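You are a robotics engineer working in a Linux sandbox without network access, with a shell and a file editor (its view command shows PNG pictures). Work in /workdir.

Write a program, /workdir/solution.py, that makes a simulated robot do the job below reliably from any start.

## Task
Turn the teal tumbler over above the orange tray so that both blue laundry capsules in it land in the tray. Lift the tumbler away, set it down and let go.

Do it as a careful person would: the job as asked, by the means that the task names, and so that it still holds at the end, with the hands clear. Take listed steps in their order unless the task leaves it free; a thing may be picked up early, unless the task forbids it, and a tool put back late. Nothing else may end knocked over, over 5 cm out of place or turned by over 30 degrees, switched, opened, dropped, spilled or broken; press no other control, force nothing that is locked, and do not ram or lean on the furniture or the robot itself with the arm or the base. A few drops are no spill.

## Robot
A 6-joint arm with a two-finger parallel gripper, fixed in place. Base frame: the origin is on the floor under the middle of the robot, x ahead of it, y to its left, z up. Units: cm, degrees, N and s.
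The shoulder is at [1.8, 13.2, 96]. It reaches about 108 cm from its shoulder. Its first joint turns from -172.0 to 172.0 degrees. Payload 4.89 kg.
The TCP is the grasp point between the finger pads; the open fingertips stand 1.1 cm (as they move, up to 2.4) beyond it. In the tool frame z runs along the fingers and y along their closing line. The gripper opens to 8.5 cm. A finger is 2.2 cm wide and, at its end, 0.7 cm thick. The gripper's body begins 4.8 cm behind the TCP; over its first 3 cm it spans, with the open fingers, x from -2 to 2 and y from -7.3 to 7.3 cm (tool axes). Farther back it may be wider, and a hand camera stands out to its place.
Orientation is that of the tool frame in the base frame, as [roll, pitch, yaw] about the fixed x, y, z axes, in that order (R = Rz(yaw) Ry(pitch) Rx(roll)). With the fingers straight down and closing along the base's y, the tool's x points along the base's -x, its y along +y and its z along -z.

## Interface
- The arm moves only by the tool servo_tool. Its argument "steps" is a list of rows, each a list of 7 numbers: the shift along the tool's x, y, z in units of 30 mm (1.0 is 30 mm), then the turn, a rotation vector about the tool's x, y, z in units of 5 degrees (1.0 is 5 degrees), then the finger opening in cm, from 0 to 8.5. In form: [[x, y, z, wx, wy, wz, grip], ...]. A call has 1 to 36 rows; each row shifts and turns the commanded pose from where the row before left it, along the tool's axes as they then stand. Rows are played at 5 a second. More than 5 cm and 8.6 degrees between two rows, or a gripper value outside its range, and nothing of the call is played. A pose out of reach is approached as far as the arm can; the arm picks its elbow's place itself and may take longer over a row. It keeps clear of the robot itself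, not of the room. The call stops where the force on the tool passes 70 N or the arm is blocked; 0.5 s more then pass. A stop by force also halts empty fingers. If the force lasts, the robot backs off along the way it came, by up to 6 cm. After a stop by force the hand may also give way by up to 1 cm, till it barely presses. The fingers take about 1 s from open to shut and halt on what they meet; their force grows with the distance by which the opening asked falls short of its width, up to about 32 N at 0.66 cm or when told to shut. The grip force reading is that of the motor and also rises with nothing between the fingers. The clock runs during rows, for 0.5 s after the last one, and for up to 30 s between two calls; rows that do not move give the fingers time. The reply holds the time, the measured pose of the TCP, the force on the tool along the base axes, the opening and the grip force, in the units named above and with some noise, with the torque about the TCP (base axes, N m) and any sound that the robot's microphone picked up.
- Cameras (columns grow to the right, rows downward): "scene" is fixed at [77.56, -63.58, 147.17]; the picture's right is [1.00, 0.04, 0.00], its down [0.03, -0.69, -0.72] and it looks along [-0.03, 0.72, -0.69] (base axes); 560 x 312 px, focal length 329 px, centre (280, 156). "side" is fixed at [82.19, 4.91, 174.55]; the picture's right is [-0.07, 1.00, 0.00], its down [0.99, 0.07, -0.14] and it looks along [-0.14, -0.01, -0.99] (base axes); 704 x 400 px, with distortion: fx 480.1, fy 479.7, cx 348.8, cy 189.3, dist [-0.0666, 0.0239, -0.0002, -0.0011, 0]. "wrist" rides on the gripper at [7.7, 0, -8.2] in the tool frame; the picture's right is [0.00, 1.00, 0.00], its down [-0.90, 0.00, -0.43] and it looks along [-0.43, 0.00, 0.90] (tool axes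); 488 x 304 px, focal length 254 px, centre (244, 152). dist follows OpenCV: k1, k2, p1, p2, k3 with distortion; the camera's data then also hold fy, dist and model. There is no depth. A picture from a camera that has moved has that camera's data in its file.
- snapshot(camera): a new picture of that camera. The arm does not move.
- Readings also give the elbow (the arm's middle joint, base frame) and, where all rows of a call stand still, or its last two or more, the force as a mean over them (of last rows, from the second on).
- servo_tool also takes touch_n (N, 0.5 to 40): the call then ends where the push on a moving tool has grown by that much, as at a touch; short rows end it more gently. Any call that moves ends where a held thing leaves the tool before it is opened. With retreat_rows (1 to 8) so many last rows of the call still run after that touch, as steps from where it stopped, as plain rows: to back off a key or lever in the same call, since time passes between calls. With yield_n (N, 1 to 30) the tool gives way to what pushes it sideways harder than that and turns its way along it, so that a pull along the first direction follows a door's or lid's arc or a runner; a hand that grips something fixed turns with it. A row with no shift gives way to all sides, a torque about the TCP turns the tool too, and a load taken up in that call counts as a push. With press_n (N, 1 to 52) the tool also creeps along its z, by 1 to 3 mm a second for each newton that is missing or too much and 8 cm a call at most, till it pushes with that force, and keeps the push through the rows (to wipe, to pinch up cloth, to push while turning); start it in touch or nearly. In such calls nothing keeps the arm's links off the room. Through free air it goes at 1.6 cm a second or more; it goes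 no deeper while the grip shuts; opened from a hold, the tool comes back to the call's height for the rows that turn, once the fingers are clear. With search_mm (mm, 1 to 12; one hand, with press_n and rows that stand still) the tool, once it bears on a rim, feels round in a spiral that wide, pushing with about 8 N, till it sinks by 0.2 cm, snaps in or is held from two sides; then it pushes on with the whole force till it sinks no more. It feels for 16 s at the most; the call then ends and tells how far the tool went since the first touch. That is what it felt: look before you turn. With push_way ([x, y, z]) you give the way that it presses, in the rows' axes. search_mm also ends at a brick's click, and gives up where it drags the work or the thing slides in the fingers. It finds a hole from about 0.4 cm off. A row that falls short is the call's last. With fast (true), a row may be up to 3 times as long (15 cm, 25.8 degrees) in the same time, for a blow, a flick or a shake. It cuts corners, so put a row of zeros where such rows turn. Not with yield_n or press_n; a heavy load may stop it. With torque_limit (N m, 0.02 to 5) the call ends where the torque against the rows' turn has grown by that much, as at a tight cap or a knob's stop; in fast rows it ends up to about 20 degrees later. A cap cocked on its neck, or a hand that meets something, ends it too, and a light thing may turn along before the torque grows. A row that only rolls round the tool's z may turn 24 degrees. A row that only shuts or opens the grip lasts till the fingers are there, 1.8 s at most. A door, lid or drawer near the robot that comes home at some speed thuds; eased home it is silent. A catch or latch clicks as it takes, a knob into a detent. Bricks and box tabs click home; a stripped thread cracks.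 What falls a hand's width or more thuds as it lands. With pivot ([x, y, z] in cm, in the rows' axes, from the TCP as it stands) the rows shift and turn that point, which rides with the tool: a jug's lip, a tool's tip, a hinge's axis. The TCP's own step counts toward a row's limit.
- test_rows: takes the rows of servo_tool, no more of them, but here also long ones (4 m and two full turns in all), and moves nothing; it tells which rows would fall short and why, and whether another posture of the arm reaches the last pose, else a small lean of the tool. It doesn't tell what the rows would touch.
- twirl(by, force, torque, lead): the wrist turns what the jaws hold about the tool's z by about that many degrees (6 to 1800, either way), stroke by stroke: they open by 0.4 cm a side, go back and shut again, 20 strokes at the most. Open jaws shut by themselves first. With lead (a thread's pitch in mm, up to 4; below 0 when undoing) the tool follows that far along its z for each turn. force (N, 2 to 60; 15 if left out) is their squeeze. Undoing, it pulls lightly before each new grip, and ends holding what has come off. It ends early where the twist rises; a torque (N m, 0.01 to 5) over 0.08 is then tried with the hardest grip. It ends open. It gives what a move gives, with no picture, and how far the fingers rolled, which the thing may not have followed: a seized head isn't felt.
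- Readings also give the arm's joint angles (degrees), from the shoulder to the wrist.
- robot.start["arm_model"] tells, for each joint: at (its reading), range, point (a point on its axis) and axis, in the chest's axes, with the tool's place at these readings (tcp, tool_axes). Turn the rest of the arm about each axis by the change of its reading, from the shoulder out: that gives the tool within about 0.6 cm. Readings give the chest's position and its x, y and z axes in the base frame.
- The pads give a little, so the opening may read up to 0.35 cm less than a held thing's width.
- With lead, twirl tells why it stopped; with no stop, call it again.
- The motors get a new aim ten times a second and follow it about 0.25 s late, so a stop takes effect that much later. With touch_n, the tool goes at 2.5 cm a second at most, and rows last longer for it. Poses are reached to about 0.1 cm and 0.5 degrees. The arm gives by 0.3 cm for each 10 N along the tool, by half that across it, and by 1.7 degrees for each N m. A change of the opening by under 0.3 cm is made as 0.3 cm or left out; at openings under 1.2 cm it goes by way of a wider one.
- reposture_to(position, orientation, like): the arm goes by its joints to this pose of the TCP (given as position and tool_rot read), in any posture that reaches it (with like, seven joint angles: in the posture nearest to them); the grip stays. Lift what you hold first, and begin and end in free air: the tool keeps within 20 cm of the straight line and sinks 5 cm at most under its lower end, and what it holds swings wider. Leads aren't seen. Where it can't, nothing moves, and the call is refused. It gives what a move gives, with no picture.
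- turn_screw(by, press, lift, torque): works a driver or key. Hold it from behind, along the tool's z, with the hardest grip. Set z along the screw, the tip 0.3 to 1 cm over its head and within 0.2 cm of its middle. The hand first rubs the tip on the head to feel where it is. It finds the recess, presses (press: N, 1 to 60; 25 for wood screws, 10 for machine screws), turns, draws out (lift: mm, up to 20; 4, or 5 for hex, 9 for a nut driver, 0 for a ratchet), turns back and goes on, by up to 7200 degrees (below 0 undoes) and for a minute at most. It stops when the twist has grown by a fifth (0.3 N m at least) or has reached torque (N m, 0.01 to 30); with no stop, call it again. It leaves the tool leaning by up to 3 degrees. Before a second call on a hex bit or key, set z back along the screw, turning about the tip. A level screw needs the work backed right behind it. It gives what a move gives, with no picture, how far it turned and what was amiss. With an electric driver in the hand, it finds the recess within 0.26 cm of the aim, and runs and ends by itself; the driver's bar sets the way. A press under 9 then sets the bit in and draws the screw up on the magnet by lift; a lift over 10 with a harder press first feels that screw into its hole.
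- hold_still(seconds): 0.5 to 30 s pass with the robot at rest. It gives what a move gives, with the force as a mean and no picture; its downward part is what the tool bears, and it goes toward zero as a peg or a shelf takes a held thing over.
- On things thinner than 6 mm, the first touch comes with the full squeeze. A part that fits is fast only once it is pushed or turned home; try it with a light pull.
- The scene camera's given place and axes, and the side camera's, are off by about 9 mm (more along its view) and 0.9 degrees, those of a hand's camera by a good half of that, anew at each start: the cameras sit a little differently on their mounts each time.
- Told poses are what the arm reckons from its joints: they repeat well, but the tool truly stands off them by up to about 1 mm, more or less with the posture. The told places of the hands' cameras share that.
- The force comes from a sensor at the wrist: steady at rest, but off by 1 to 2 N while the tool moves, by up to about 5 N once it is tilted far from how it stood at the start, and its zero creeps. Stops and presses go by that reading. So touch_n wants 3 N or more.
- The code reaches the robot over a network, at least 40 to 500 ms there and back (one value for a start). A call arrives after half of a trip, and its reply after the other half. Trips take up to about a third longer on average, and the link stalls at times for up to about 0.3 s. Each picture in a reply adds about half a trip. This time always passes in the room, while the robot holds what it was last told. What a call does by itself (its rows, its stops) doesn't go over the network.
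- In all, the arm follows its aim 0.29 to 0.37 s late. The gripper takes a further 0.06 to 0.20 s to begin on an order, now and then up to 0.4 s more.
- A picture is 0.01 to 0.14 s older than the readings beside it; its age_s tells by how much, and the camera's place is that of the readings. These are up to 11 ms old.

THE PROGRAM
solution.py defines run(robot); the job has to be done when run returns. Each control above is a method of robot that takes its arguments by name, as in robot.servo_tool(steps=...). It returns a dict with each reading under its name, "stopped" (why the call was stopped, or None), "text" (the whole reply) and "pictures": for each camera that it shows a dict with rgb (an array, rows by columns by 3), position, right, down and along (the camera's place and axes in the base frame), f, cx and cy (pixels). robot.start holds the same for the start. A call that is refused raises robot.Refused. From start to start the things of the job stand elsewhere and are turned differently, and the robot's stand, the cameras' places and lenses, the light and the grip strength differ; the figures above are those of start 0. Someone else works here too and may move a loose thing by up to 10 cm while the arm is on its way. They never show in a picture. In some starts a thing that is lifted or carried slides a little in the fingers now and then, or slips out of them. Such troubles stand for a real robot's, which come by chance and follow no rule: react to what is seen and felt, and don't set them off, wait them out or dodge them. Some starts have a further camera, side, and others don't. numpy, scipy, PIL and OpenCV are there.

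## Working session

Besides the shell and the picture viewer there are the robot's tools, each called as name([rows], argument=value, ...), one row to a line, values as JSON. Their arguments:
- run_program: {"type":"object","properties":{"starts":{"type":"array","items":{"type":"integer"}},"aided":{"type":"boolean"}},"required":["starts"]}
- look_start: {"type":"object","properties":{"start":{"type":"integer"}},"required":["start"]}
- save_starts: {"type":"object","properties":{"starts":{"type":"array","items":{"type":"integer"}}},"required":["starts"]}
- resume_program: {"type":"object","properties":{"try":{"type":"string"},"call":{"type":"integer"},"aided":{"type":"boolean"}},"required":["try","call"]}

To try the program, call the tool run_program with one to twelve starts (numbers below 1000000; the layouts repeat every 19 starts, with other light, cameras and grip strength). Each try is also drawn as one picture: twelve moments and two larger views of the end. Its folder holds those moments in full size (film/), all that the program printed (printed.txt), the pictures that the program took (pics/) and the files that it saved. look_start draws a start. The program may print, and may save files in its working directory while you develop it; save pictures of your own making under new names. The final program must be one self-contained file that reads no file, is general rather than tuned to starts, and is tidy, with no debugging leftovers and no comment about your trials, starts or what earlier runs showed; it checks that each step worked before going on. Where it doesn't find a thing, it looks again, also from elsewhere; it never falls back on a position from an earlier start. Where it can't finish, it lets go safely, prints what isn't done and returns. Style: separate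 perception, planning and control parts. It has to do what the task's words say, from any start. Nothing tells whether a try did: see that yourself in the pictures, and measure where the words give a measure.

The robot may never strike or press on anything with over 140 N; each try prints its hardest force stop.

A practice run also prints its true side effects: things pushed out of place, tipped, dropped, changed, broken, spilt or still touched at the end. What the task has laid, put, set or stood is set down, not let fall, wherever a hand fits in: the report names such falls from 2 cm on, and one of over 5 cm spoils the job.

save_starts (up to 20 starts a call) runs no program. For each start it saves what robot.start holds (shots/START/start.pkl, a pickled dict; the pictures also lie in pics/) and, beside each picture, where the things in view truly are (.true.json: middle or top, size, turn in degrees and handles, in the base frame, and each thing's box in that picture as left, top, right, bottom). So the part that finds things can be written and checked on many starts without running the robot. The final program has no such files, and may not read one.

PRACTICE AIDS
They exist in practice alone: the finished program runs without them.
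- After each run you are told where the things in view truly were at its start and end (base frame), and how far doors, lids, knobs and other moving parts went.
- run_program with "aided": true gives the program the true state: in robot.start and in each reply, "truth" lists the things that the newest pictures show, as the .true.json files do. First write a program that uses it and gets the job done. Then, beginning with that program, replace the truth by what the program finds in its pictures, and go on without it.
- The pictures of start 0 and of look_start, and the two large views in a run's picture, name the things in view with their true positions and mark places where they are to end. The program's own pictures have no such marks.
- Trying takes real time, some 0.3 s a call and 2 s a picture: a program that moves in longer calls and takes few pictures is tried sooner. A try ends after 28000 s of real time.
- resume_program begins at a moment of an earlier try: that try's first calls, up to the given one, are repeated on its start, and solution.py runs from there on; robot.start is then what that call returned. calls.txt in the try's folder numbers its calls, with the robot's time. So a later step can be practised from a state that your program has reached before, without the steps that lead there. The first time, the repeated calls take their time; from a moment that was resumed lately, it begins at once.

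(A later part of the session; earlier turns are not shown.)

```bash
cd /workdir && grep -v "snaps" runs/014_start29/trace.txt | cut -c1-190 | sed -n 36,75p;  grep -v "snaps" runs/014_start32/trace.txt | cut -c1-190 | sed -n 50,70p
```

```text
36 servo attempt/survey t=49.0 [72.05, 8.54, 101.91] F=[1.2, -5.5, 0.4] gap=8.52 0.0 el=96.2 q6=-2.7  [('bler', [98.8, 5.1, 70.5], 0), ('tray', [99.0, 10.2, 68.0], 0)]
      find_tray -> Tray([99.07 10.16 64.94],-0.9) (0.07s)
      follow_tray -> Tray([99.07 10.16 64.96],-0.9) (0.06s)
      find_tumbler -> T([100.25   4.78  69.13],[0. 0. 1.]) (0.02s)
      plan_stand -> T([-2.32 -0.    1.57],[ 0.829  0.    -0.559]) P([100.3   4.8  71.9],[ 0.83  0.   -0.56]) (0.05s)
40 servo attempt/pick_up/reach_round t=54.1 [89.35, 4.88, 79.08] F=[1.8, -4.0, 0.5] gap=8.52 0.0 el=67.4 q6=-4.3  [('bler', [98.8, 5.1, 70.5], 0), ('tray', [99.0, 10.2, 68.0], 0)]
      find_tumbler -> T([99.02  5.02 70.33],[0. 0. 1.]) (0.05s)
44 servo attempt/pick_up/reach_round t=57.1 [86.05, 4.79, 85.34] F=[1.6, -4.7, -0.3] gap=8.52 0.0 el=73.7 q6=-4.6  [('bler', [98.8, 5.1, 70.5], 0), ('tray', [99.0, 10.2, 68.0], 0)]
      plan_stand -> T([-1.66 -0.    1.12],[ 0.829  0.    -0.559]) P([99.   5.  72.3],[ 0.83  0.07 -0.56]) (0.05s)
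45 servo attempt/pick_up/reach_round t=58.8 [88.27, 4.1, 79.61] F=[1.7, -3.7, 0.5] gap=8.52 0.1 el=70.2 q6=-8.7  [('bler', [98.8, 5.1, 70.5], 0), ('tray', [99.0, 10.2, 68.0], 0)]
      find_tumbler -> T([99.26  5.07 70.13],[0. 0. 1.]) (0.05s)
      follow_tray -> Tray([99.07 10.16 64.96],-0.9) (0.10s)
      plan_stand -> T([-2.32 -0.    1.57],[ 0.829  0.    -0.559]) P([99.3  5.1 72.9],[ 0.8   0.21 -0.56]) (0.05s)
49 servo attempt/pick_up/reach_round t=61.9 [93.69, 3.6, 76.82] F=[1.1, -2.6, 0.4] gap=8.52 0.0 el=53.0 q6=-16.3  [('bler', [98.8, 5.1, 70.5], 0), ('tray', [99.0, 10.2, 68.0], 0)]
      find_tumbler -> T([98.86  5.08 70.44],[0. 0. 1.]) (0.06s)
51 servo attempt/pick_up/reach_round t=63.3 [94.02, 3.81, 76.66] F=[0.5, -3.6, 0.1] gap=8.52 0.1 el=52.0 q6=-16.1  [('bler', [98.8, 5.1, 70.5], 0), ('tray', [99.0, 10.2, 68.0], 0)]
52 servo attempt/pick_up/reach_round t=66.9 [98.91, 5.15, 73.29] F=[1.0, -3.1, 0.1] gap=8.52 0.0 el=33.7 q6=-15.0  [('bler', [98.8, 5.1, 70.5], 0), ('tray', [99.0, 10.2, 68.0], 0)]
      find_in_hand -> T([-2.5   0.02  1.51],[ 0.817  0.002 -0.577]) (0.02s)
54 servo attempt/pick_up t=69.4 [98.9, 5.14, 73.29] F=[0.9, -2.9, 0.7] gap=7.12 36.3 el=33.7 q6=-15.1  [('bler', [98.8, 5.1, 70.5], 0), ('tray', [99.0, 10.2, 68.0], 0)]
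      find_in_hand -> T([-2.37 -0.06  1.69],[ 0.78  -0.002 -0.626]) (0.03s)
56 servo let_go t=71.7 [98.9, 5.14, 73.29] F=[0.7, -3.0, 0.2] gap=8.52 0.1 el=33.7 q6=-15.1  [('bler', [98.8, 5.2, 70.5], 0), ('tray', [99.0, 10.2, 68.0], 0)]
57 servo let_go t=75.1 [91.73, 3.14, 87.24] F=[1.3, -3.1, 0.9] gap=8.52 0.0 el=56.0 q6=-16.9  [('bler', [98.8, 5.2, 70.5], 0), ('tray', [99.0, 10.2, 68.0], 0)]
58 servo attempt/survey t=77.7 [72.01, 8.49, 101.92] F=[0.2, -5.1, 0.6] gap=8.52 0.1 el=96.1 q6=-3.0  [('bler', [98.8, 5.2, 70.5], 0), ('tray', [99.0, 10.2, 68.0], 0)]
      find_tray -> Tray([99.06 10.15 64.98],-0.9) (0.06s)
      follow_tray -> Tray([99.06 10.15 64.96],-0.9) (0.05s)
      find_tumbler -> T([100.33   4.88  69.12],[0. 0. 1.]) (0.02s)
      plan_stand -> T([-2.32 -0.    1.57],[ 0.829  0.    -0.559]) P([100.3   4.9  71.9],[ 0.83  0.   -0.56]) (0.05s)
62 servo attempt/pick_up/reach_round t=82.7 [89.51, 4.89, 79.18] F=[0.9, -4.3, 0.8] gap=8.52 0.1 el=67.4 q6=-4.5  [('bler', [98.8, 5.2, 70.5], 0), ('tray', [99.0, 10.2, 68.0], 0)]
      find_tumbler -> T([99.07  5.12 70.28],[0. 0. 1.]) (0.06s)
66 servo attempt/pick_up/reach_round t=85.8 [86.21, 4.9, 85.46] F=[0.5, -5.2, -0.5] gap=8.52 0.0 el=73.6 q6=-4.8  [('bler', [98.8, 5.2, 70.5], 0), ('tray', [99.0, 10.2, 68.0], 0)]
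      plan_stand -> T([-1.66 -0.    1.12],[ 0.829  0.    -0.559]) P([99.1  5.1 72.3],[ 0.83  0.   -0.56]) (0.05s)
67 servo attempt/pick_up/reach_round t=87.5 [88.3, 5.16, 79.58] F=[1.0, -4.5, 0.0] gap=8.52 0.1 el=70.3 q6=-4.5  [('bler', [98.8, 5.2, 70.5], 0), ('tray', [99.0, 10.2, 68.0], 0)]
      find_tumbler -> T([99.2   5.11 70.19],[0. 0. 1.]) (0.06s)
      follow_tray -> Tray([99.06 10.15 64.96],-0.9) (0.08s)
      plan_stand -> T([-2.32 -0.    1.57],[ 0.829  0.    -0.559]) P([99.2  5.1 73. ],[ 0.82  0.14 -0.56]) (0.05s)
71 servo attempt/pick_up/reach_round t=90.1 [93.48, 4.03, 76.9] F=[1.4, -3.8, -0.2] gap=8.52 0.0 el=55.7 q6=-11.9  [('bler', [98.8, 5.2, 70.5], 0), ('tray', [99.0, 10.2, 68.0], 0)]
      find_tumbler -> T([98.89  5.19 70.42],[0. 0. 1.]) (0.07s)
73 servo attempt/pick_up/reach_round t=91.6 [93.98, 4.36, 76.59] F=[1.1, -3.2, 0.8] gap=8.52 0.1 el=54.0 q6=-11.7  [('bler', [98.8, 5.2, 70.5], 0), ('tray', [99.0, 10.2, 68.0], 0)]
74 servo attempt/pick_up/reach_round t=94.9 [98.9, 5.2, 73.14] F=[0.8, -4.2, 0.4] gap=8.52 0.0 el=35.7 q6=-10.9  [('bler', [98.8, 5.2, 70.5], 0), ('tray', [99.0, 10.2, 68.0], 0)]
      find_in_hand -> T([-2.38  0.01  1.37],[ 0.835 -0.004 -0.55 ]) (0.02s)
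      find_tumbler -> T([83.85 17.4  70.64],[0. 0. 1.]) (0.05s)
51 servo attempt/pick_up/reach_round t=56.8 [79.17, 15.68, 76.8] F=[-0.1, 2.0, -2.0] gap=8.51 0.0 el=86.9 q6=-14.7  [('bler', [84.1, 17.5, 70.5], 0), ('tray', [84.2, 22.9, 68.0], 0)]
52 servo attempt/pick_up/reach_round t=60.0 [83.85, 17.46, 73.47] F=[-0.4, 1.5, -2.2] gap=8.51 0.1 el=76.4 q6=-12.7  [('bler', [84.1, 17.5, 70.5], 0), ('tray', [84.2, 22.9, 68.0], 0)]
      find_in_hand -> T([-2.38  0.03  1.56],[ 0.82   0.004 -0.572]) (0.02s)
54 servo attempt/pick_up t=62.0 [83.83, 17.45, 73.48] F=[-0.3, 1.6, -1.5] gap=7.18 33.5 el=76.4 q6=-12.7  [('bler', [84.1, 17.6, 70.5], 0), ('tray', [84.2, 22.9, 68.0], 0)]
      plan_stand -> T([-2.38  0.03  1.56],[ 0.82   0.004 -0.572]) P([ 82.7 -12.6  73.1],[ 0.82 -0.07 -0.57]) (0.01s)
55 servo attempt/put_back/carry_to t=66.4 [82.87, -12.6, 74.65] F=[-0.9, 0.8, -1.6] gap=7.18 21.3 el=80.1 q6=-11.7  [('bler', [83.1, -12.6, 71.7], 1), ('tray', [84.2, 22.9, 68.0], 0)]
      find_in_hand -> T([-2.4   0.02  1.46],[ 0.872 -0.006 -0.489]) (0.02s)
      plan_stand -> T([-2.4   0.02  1.46],[ 0.872 -0.006 -0.489]) P([ 82.5 -12.6  73. ],[ 0.87 -0.08 -0.49]) (0.01s)
57 servo attempt/put_back t=67.8 [82.57, -12.59, 74.66] F=[-1.0, 0.5, -2.0] gap=7.18 20.7 el=85.4 q6=-9.5  [('bler', [83.1, -12.6, 71.7], 4), ('tray', [84.2, 22.9, 68.0], 0)]
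58 servo attempt/put_back t=70.6 [82.58, -12.62, 73.23] F=[0.1, 0.6, -0.7] gap=7.18 21.3 el=85.2 q6=-9.5 stopped in row 11: the force on the tool changed by as much as was asked; the command
      find_in_hand -> T([-2.45  0.02  1.41],[ 0.88  -0.009 -0.475]) (0.02s)
60 servo attempt/put_back t=72.4 [82.58, -12.61, 73.24] F=[-0.6, 0.8, -1.9] gap=8.51 0.0 el=85.2 q6=-9.5  [('bler', [83.3, -12.6, 70.1], 0), ('tray', [84.2, 22.9, 68.0], 0)]
61 servo attempt/put_back t=75.7 [74.65, -11.9, 86.65] F=[-0.8, 0.6, -1.3] gap=8.51 0.0 el=98.8 q6=-11.3  [('bler', [83.3, -12.6, 70.1], 0), ('tray', [84.2, 22.9, 68.0], 0)]
62 servo attempt/check t=76.7 [75.66, -12.03, 88.41] F=[-0.6, 0.8, -1.4] gap=8.51 0.0 el=99.5 q6=-10.4  [('bler', [83.3, -12.6, 70.1], 0), ('tray', [84.2, 22.9, 68.0], 0)]
      find_tumbler -> T([ 83.08 -12.59  70.22],[0. 0. 1.]) (0.01s)
      holds_capsule -> True (0.00s)
      plan_stand -> T([-1.97 -0.    0.35],[ 0.985  0.    -0.174]) P([ 83.1 -12.6  72.2],[ 0.98 -0.09 -0.17]) (0.05s)
64 servo attempt/pick_up/reach_round t=79.5 [70.37, -11.55, 74.5] F=[-1.1, 1.0, -2.0] gap=8.51 0.1 el=118.2 q6=-5.2  [('bler', [83.3, -12.6, 70.1], 0), ('tray', [84.2, 22.9, 68.0], 0)]
      find_tumbler -> T([ 83.02 -12.55  70.18],[0. 0. 1.]) (0.03s)
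      follow_tray -> Tray([83.76 22.89 65.05],-0.6) (0.08s)
```

```bash
cd /workdir; ls; wc -l core.py; sed -n 1,400p core.py
```

```text
bund.py
core.py
core_v1.py
core_v2.py
core_v3.py
data.py
devtail.py
faults.py
kin.py
m_scene.png
m_side.png
m_wrist.png
mk.py
mont.py
offl.py
ov.py
percep.py
pics
res.py
runs
shape.py
shots
solution.py
start0
summ.py
t_carry.py
t_carry36.py
z.png
1005 core.py
"""Empty the teal tumbler into the orange tray, then stand it back in its place.

The hand takes the tumbler from the side with its camera on top, rolls it over low above the
tray and sets it down again by touch. Units are cm and degrees, in the base frame unless said.
"""
import itertools
from typing import NamedTuple

import cv2
import numpy as np
from scipy.optimize import least_squares
from scipy.spatial.transform import Rotation

UP = np.array([0.0, 0.0, 1.0])
CAPSULES = 2
TUMBLER_HEIGHT, RIM_RADIUS, FOOT_RADIUS = 10.0, 3.7, 3.1
TAPER = 2 * (RIM_RADIUS - FOOT_RADIUS) / TUMBLER_HEIGHT
TRAY_WIDTH, TRAY_LENGTH, TRAY_HEIGHT = 21.4, 27.7, 5.8
OPEN, FIRM = 8.5, 5.0           # finger openings
SNUG = 0.35                     # the least shortfall of the opening that gives the full squeeze
MOST_ROWS = 36
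ATTEMPTS = 5


class Trouble(Exception):
    """A step could not be done."""


# ---------------------------------------------------------------------------------- geometry

def turn(axes, angles):
    return Rotation.from_euler(axes, angles, degrees=True).as_matrix()


def unit(vector):
    return vector / np.linalg.norm(vector)


def angle_between(a, b):
    return float(np.degrees(np.arccos(np.clip(unit(a) @ unit(b), -1.0, 1.0))))


def ring(radius, height):
    angles = np.linspace(0.0, 2 * np.pi, 48, endpoint=False)
    return np.column_stack([radius * np.cos(angles), radius * np.sin(angles), np.full(48, height)])


def rounded_rectangle(width, length, radius, height):
    arc = ring(radius, height)[:13:2] + [width / 2 - radius, length / 2 - radius, 0.0]
    return np.vstack([arc * [sx, sy, 1] for sx in (1, -1) for sy in (1, -1)])


TUMBLER_SHAPE = np.vstack([ring(RIM_RADIUS, TUMBLER_HEIGHT), ring(RIM_RADIUS, TUMBLER_HEIGHT - 0.2),
                           ring(FOOT_RADIUS, 0.3), ring(FOOT_RADIUS - 0.3, 0.0)]) - TUMBLER_HEIGHT / 2 * UP
TRAY_SHAPE = np.vstack([rounded_rectangle(TRAY_WIDTH, TRAY_LENGTH, 2.4, TRAY_HEIGHT),
                        rounded_rectangle(TRAY_WIDTH, TRAY_LENGTH, 2.4, TRAY_HEIGHT - 0.3),
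                        rounded_rectangle(TRAY_WIDTH - 5.0, TRAY_LENGTH - 5.0, 2.0, 0.0)])


class Pose(NamedTuple):
    position: np.ndarray
    axes: np.ndarray

    def place(self, points):
        return points @ self.axes.T + self.position

    def shifted(self, by):
        return Pose(self.position + by, self.axes)

    def backed(self, distance):
        return self.shifted(-distance * self.axes[:, 2])


def twist_between(start, end):
    """The rotation vector from one pose to the other, in the first one's axes."""
    return Rotation.from_matrix(start.axes.T @ end.axes).as_rotvec(degrees=True)


def blend(start, end, share):
    swing = Rotation.from_rotvec(share * twist_between(start, end), degrees=True).as_matrix()
    return Pose(start.position + share * (end.position - start.position), start.axes @ swing)


class Tumbler(NamedTuple):
    """Its middle, and the direction from its foot to its mouth."""
    centre: np.ndarray
    axis: np.ndarray

    def points(self):
        across = unit(np.cross(self.axis, np.eye(3)[np.argmin(np.abs(self.axis))]))
        return TUMBLER_SHAPE @ np.array([across, np.cross(self.axis, across), self.axis]) + self.centre

    def slid(self, distance):
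        return Tumbler(self.centre + distance * self.axis, self.axis)

    def stands_on(self, height):
        return abs(self.centre[2] - TUMBLER_HEIGHT / 2 - height) < 0.8 and angle_between(self.axis, UP) < 8.0

    def carried_by(self, pose):
        """From the tool frame to the base frame."""
        return Tumbler(pose.place(self.centre), pose.axes @ self.axis)


class Tray(NamedTuple):
    """The middle of its underside, and the heading of its short side away from the robot."""
    foot: np.ndarray
    heading: float

    def frame(self):
        return Pose(self.foot, turn("z", self.heading))

    def points(self):
        return self.frame().place(TRAY_SHAPE)

    def local(self, points):
        return (points - self.foot) @ turn("z", self.heading)

    def outside(self, points):
        """Level distance of points from the tray's outer edge, negative within it."""
        over = np.abs(self.local(points)[..., :2]) - [TRAY_WIDTH / 2, TRAY_LENGTH / 2]
        return np.linalg.norm(np.maximum(over, 0.0), axis=-1) + np.minimum(over.max(axis=-1), 0.0)


# -------------------------------------------------------------------------------- perception

EDGE_INSET = {"teal": 0.25, "greyed": 0.0, "orange": 0.6}     # px by which a mask's edge lies inside the outline


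def balanced(rgb):
    """The picture, lightly smoothed, with the room's prevailing grey made neutral."""
    image = cv2.GaussianBlur(rgb.astype(np.float32), (0, 0), 0.8)
    pixels = image[::3, ::3].reshape(-1, 3) + 1.0
    pixels = pixels[pixels[:, 1] >= np.percentile(pixels[:, 1], 45)]
    tint = np.log(pixels / pixels[:, 1:2])
    grey = np.median(tint, axis=0)
    for _ in range(4):
        off = np.linalg.norm(tint - grey, axis=1)
        grey = tint[off <= max(0.08, np.percentile(off, 20))].mean(axis=0)
    return image / np.exp(grey).astype(np.float32)


def trimmed(rough, strength):
    """A mask cut back to where its colour has about half of the strength that it has nearby."""
    peak = cv2.dilate(np.where(rough, strength, 0).astype(np.float32), np.ones((5, 5), np.uint8))
    return cv2.medianBlur((rough & (strength > 0.45 * peak)).astype(np.uint8), 3)


def against(background):
    """What shows in front of the convex things of a mask."""
    within = np.zeros_like(background)
    for contour in cv2.findContours(background, cv2.RETR_EXTERNAL, cv2.CHAIN_APPROX_SIMPLE)[0]:
        cv2.fillConvexPoly(within, cv2.convexHull(contour), 1)
    return cv2.morphologyEx(within - background, cv2.MORPH_OPEN, np.ones((5, 5), np.uint8))


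def colour_masks(rgb):
    """Masks of the things' colours; "greyed" also holds a tumbler that the tray's light has paled."""
    r, g, b = cv2.split(balanced(rgb))
    teal = trimmed((g - r > 0.12 * g + 2.5) & (b - r > 0.4 * (g - r)) & (b - r < 1.55 * (g - r)), (g + b) / 2 - r)
    orange = trimmed((r - g > 0.45 * r + 5) & (r - b > 0.5 * r + 5), r - g)
    blue = cv2.medianBlur(((b - r > 0.35 * b + 4) & (b - g > 0.2 * b + 2)).astype(np.uint8), 3)
    return {"teal": teal, "orange": orange, "blue": blue, "greyed": teal | (against(orange) & (1 - blue))}


def hull_of(points):
    return points[cv2.convexHull(points.astype(np.float32), returnPoints=False).ravel()]


def hull_distance(points, hull):
    """Signed distance of picture points from a convex polygon, negative within it."""
    edges = np.roll(hull, -1, axis=0) - hull
    normals = np.column_stack([edges[:, 1], -edges[:, 0]]) / (np.linalg.norm(edges, axis=1, keepdims=True) + 1e-9)
    return (points @ normals.T - np.sum(hull * normals, axis=1)).max(axis=1)


def area_of(polygon):
    return cv2.contourArea(polygon.astype(np.float32))


class Blob(NamedTuple):
    """A patch of one colour: its convex hull and the points of its edge that lie on that hull."""
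    view: "View"
    colour: str
    hull: np.ndarray
    edge: np.ndarray

    def misfit(self, points, mount=None):
        outline = hull_of(self.view.project(points, mount))
        return hull_distance(self.edge, outline) + EDGE_INSET[self.colour]

    def agreement(self, points):
        """The share of the edge that lies on the outline of these points."""
        return float(np.mean(np.abs(self.misfit(points)) < 2.0))

    def overlap(self, points):
        """Common area over joint area of the patch and the outline of these points."""
        outline = hull_of(self.view.project(points))
        common = cv2.intersectConvexConvex(outline.astype(np.float32), self.hull.astype(np.float32))[0]
        return common / (area_of(outline) + area_of(self.hull) - common)


class View:
    """One picture. Picture points are free of distortion and counted from its centre.

    `mounts` holds each camera's mounting error as far as it is known: a shift and a rotation
    vector in the camera's own axes.
    """

    def __init__(self, camera, picture, mounts):
        self.camera, self.mounts, self.focal = camera, mounts, float(picture["f"])
        axes = np.column_stack([picture[name] for name in ("right", "down", "along")])
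        self.told = Pose(np.array(picture["position"], float), Rotation.from_matrix(axes).as_matrix())
        self.lens = np.array([[self.focal, 0.0, picture["cx"]],
                              [0.0, picture.get("fy", self.focal), picture["cy"]],
                              [0.0, 0.0, 1.0]])
        self.distortion = np.array(picture.get("dist", np.zeros(5)), float)
        self.masks = colour_masks(picture["rgb"])

    def pose(self, mount=None):
        mount = self.mounts.get(self.camera, np.zeros(6)) if mount is None else mount
        swing = Rotation.from_rotvec(mount[3:], degrees=True).as_matrix()
        return Pose(self.told.place(mount[:3]), self.told.axes @ swing)

    def project(self, points, mount=None):
        pose = self.pose(mount)
        local = (points - pose.position) @ pose.axes
        return self.focal * local[:, :2] / np.maximum(local[:, 2:], 1.0)

    def straighten(self, pixels):
        ideal = cv2.undistortPoints(pixels.reshape(-1, 1, 2) + 0.5, self.lens, self.distortion)
        return self.focal * ideal.reshape(-1, 2)

    def rays(self, picture_points):
        return np.column_stack([picture_points / self.focal, np.ones(len(picture_points))]) @ self.pose().axes.T

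    def at_height(self, picture_points, height):
        origin, rays = self.pose().position, self.rays(picture_points)
        return origin + rays * (height - origin[2]) / np.minimum(rays[:, 2:], -0.02)

    def contours(self, colour, least_area):
        found = cv2.findContours(self.masks[colour], cv2.RETR_EXTERNAL, cv2.CHAIN_APPROX_NONE)[0]
        found = sorted(found, key=cv2.contourArea, reverse=True)
        return [contour.reshape(-1, 2) for contour in found if cv2.contourArea(contour) >= least_area]

    def blob(self, colour, pixels):
        points = self.straighten(pixels)
        hull = hull_of(points)
        rows, columns = self.masks[colour].shape
        within = np.all((pixels > 1) & (pixels < [columns - 2, rows - 2]), axis=1)
        edge = points[within & (hull_distance(points, hull) > -1.5)]
        return Blob(self, colour, hull, edge[::max(1, len(edge) // 120)]) if len(edge) >= 15 else None

    def blobs(self, colour, most=3):
        blobs = [self.blob(colour, contour) for contour in self.contours(colour, 60)[:most]]
        return [blob for blob in blobs if blob is not None]


def softened(misfit, scale=1.0):
    """Residuals in which stray edge points count little; one edge counts as a few dozen points."""
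    ratio = misfit / scale
    return np.sign(ratio) * np.sqrt(np.log1p(ratio ** 2)) * np.sqrt(100.0 / len(ratio))


def fit(shape, guess, blobs, spread, scales=(8.0, 1.0)):
    """The values, within about `spread` of the guess, that lay shape(values) on the blobs' edges."""
    guess = values = np.array(guess, float)
    for scale in scales:
        def residuals(trial):
            points = shape(trial)
            return np.concatenate([softened(blob.misfit(points), scale) for blob in blobs] + [(trial - guess) / spread])
        values = least_squares(residuals, values, max_nfev=40).x
    return values


def fit_tray(blobs, guess, spread):
    values = fit(lambda v: Tray(v[:3], v[3]).points(), [*guess.foot, guess.heading], blobs, spread)
    return Tray(values[:3], (values[3] + 90.0) % 180.0 - 90.0)


def find_tray(views):
    """The tray from the view that shows it best, or None. Its known size gives its distance."""
    best, best_overlap = None, 0.75
    for view in views:
        for blob in view.blobs("orange", most=1):
            ray = view.rays(blob.hull.mean(axis=0, keepdims=True))[0]
            depth = view.focal * np.sqrt(TRAY_WIDTH * TRAY_LENGTH * max(0.3, -ray[2]) / area_of(blob.hull))
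            for heading in (0.0, 60.0, -60.0):
                guess = Tray(view.pose().position + depth * ray - TRAY_HEIGHT * UP, heading)
                tray = fit_tray([blob], guess, [50.0, 50.0, 50.0, 90.0])
                if blob.overlap(tray.points()) > best_overlap:
                    best, best_overlap = tray, blob.overlap(tray.points())
    return best


def tray_blobs(views, tray):
    """In each view, all the orange round the tray as one patch: the hand may cut it in parts."""
    blobs, rim = [], tray.foot[2] + TRAY_HEIGHT
    for view in views:
        parts = [contour for contour in view.contours("orange", 150)
                 if np.median(tray.outside(view.at_height(view.straighten(contour), rim))) < 10.0]
        parts = [part for part in parts if area_of(part) > 0.1 * area_of(parts[0])]
        blobs.append(view.blob("orange", np.vstack(parts)) if parts else None)
    return [blob for blob in blobs if blob is not None]


def follow_tray(views, tray):
    """Where the tray, last seen at `tray` and perhaps partly hidden, stands now; None if unclear."""
    blobs = tray_blobs(views, tray)
    if not blobs:
        return None

    def support(candidate):
        points = candidate.points()
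        return np.mean([blob.agreement(points) - np.mean(blob.misfit(points) > 3.0) for blob in blobs])

    guesses = [Tray(tray.frame().place(np.array([0.0, shift, 0.0])), tray.heading) for shift in (0.0, 8.0, -8.0)]
    best = max([tray] + [fit_tray(blobs, guess, [5.0, 5.0, 0.02, 15.0]) for guess in guesses], key=support)
    if support(best) < 0.35:
        return None
    return tray if support(tray) > support(best) - 0.1 else best


def find_tumbler(views, ledge, play=2.0, least_overlap=0.85):
    """The tumbler standing within about `play` of the height `ledge`, or None."""
    best, best_overlap = None, least_overlap
    for view in views:
        for blob in view.blobs("teal") + view.blobs("greyed"):
            guess = view.at_height(blob.hull.mean(axis=0, keepdims=True), ledge + TUMBLER_HEIGHT / 2)[0]
            centre = fit(lambda v: TUMBLER_SHAPE + v, guess, [blob], [20.0, 20.0, play / 3])
            overlap = blob.overlap(TUMBLER_SHAPE + centre)
            if overlap > best_overlap and abs(centre[2] - guess[2]) < play + 1.0:
                best, best_overlap = Tumbler(centre, UP), overlap
    return best


def calibrate(tumbler_views, tumbler, tray_views, tray):
    """Fit both things and the cameras' mounting errors together; returns tumbler, tray, mounts.

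    Views of the tumbler with the hand rolled either way tell its place from the camera's offset.
    """
    teal = [max(view.blobs("teal"), key=lambda blob: blob.overlap(tumbler.points())) for view in tumbler_views]
    orange = tray_blobs(tray_views, tray)
    cameras = sorted({blob.view.camera for blob in teal + orange})
    spread = np.concatenate([np.full(6, 0.35 if camera == "wrist" else 0.7) for camera in cameras])

    def unpack(values):
        mounts = dict(zip(cameras, values[7:].reshape(-1, 6)))
        return Tumbler(values[:3], UP), Tray(values[3:6], values[6]), mounts

    def residuals(values, scale):
        cup, basin, mounts = unpack(values)
        shapes = {"teal": cup.points(), "orange": basin.points()}
        edges = [softened(blob.misfit(shapes[blob.colour], mounts[blob.view.camera]), scale) for blob in teal + orange]
        same_ledge = (cup.centre[2] - TUMBLER_HEIGHT / 2 - basin.foot[2]) / 0.2
        return np.concatenate(edges + [values[7:] / spread, [same_ledge]])

    values = np.concatenate([tumbler.centre, tray.foot, [tray.heading], np.zeros(len(spread))])
    for scale in (5.0, 1.0):
        values = least_squares(residuals, values, args=(scale,), max_nfev=40).x
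    tumbler, tray, mounts = unpack(values)
    worst = min(np.mean(np.abs(blob.misfit(tumbler.points(), mounts["wrist"])) < 1.8) for blob in teal)
    return (tumbler, tray, mounts) if worst > 0.7 else None


def find_in_hand(view, tool, expected):
    """The tumbler between the fingers, in the tool frame, from the arc of its rim; or None."""
    contours = view.contours("teal", 4000)
    if not contours:
        return None
    pixels = contours[0]
    width = np.ptp(pixels[:, 0])
    blob = view.blob("teal", pixels[pixels[:, 1] < pixels[:, 1].min() + 0.5 * width])
    if blob is None:
        return None

    def tumbler_at(values):
        return Tumbler(values[:3], turn("yz", values[3:])[:, 0])

    lean = np.degrees(np.arctan2(-expected.axis[2], expected.axis[0]))
    values = fit(lambda v: tumbler_at(v).carried_by(tool).points(), [*expected.centre, lean, 0.0],
                 [blob], [1.5, 0.7, 1.5, 5.0, 0.7], scales=(20.0, 4.0, 1.0))
    found = tumbler_at(values)
    return found if blob.agreement(found.carried_by(tool).points()) > 0.7 else None


def count_capsules(view, tray):
    """Capsules on the tray's floor; two that touch show as one patch of about twice the area."""
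    count = 0
    for contour in view.contours("blue", 12):
        outline = view.at_height(view.straighten(contour), tray.foot[2] + 1.5)
        if tray.outside(outline.mean(axis=0)) < -1.0:
            area = area_of(outline[:, :2])
            count += 2 if area > 21.0 else 1 if area > 2.5 else 0
    return count


def holds_capsule(view, tumbler):
    """Whether blue shows through the tumbler's mouth."""
    mouth = hull_of(view.project(tumbler.centre + ring(RIM_RADIUS, TUMBLER_HEIGHT / 2)))
    rows, columns = np.nonzero(view.masks["blue"])
```

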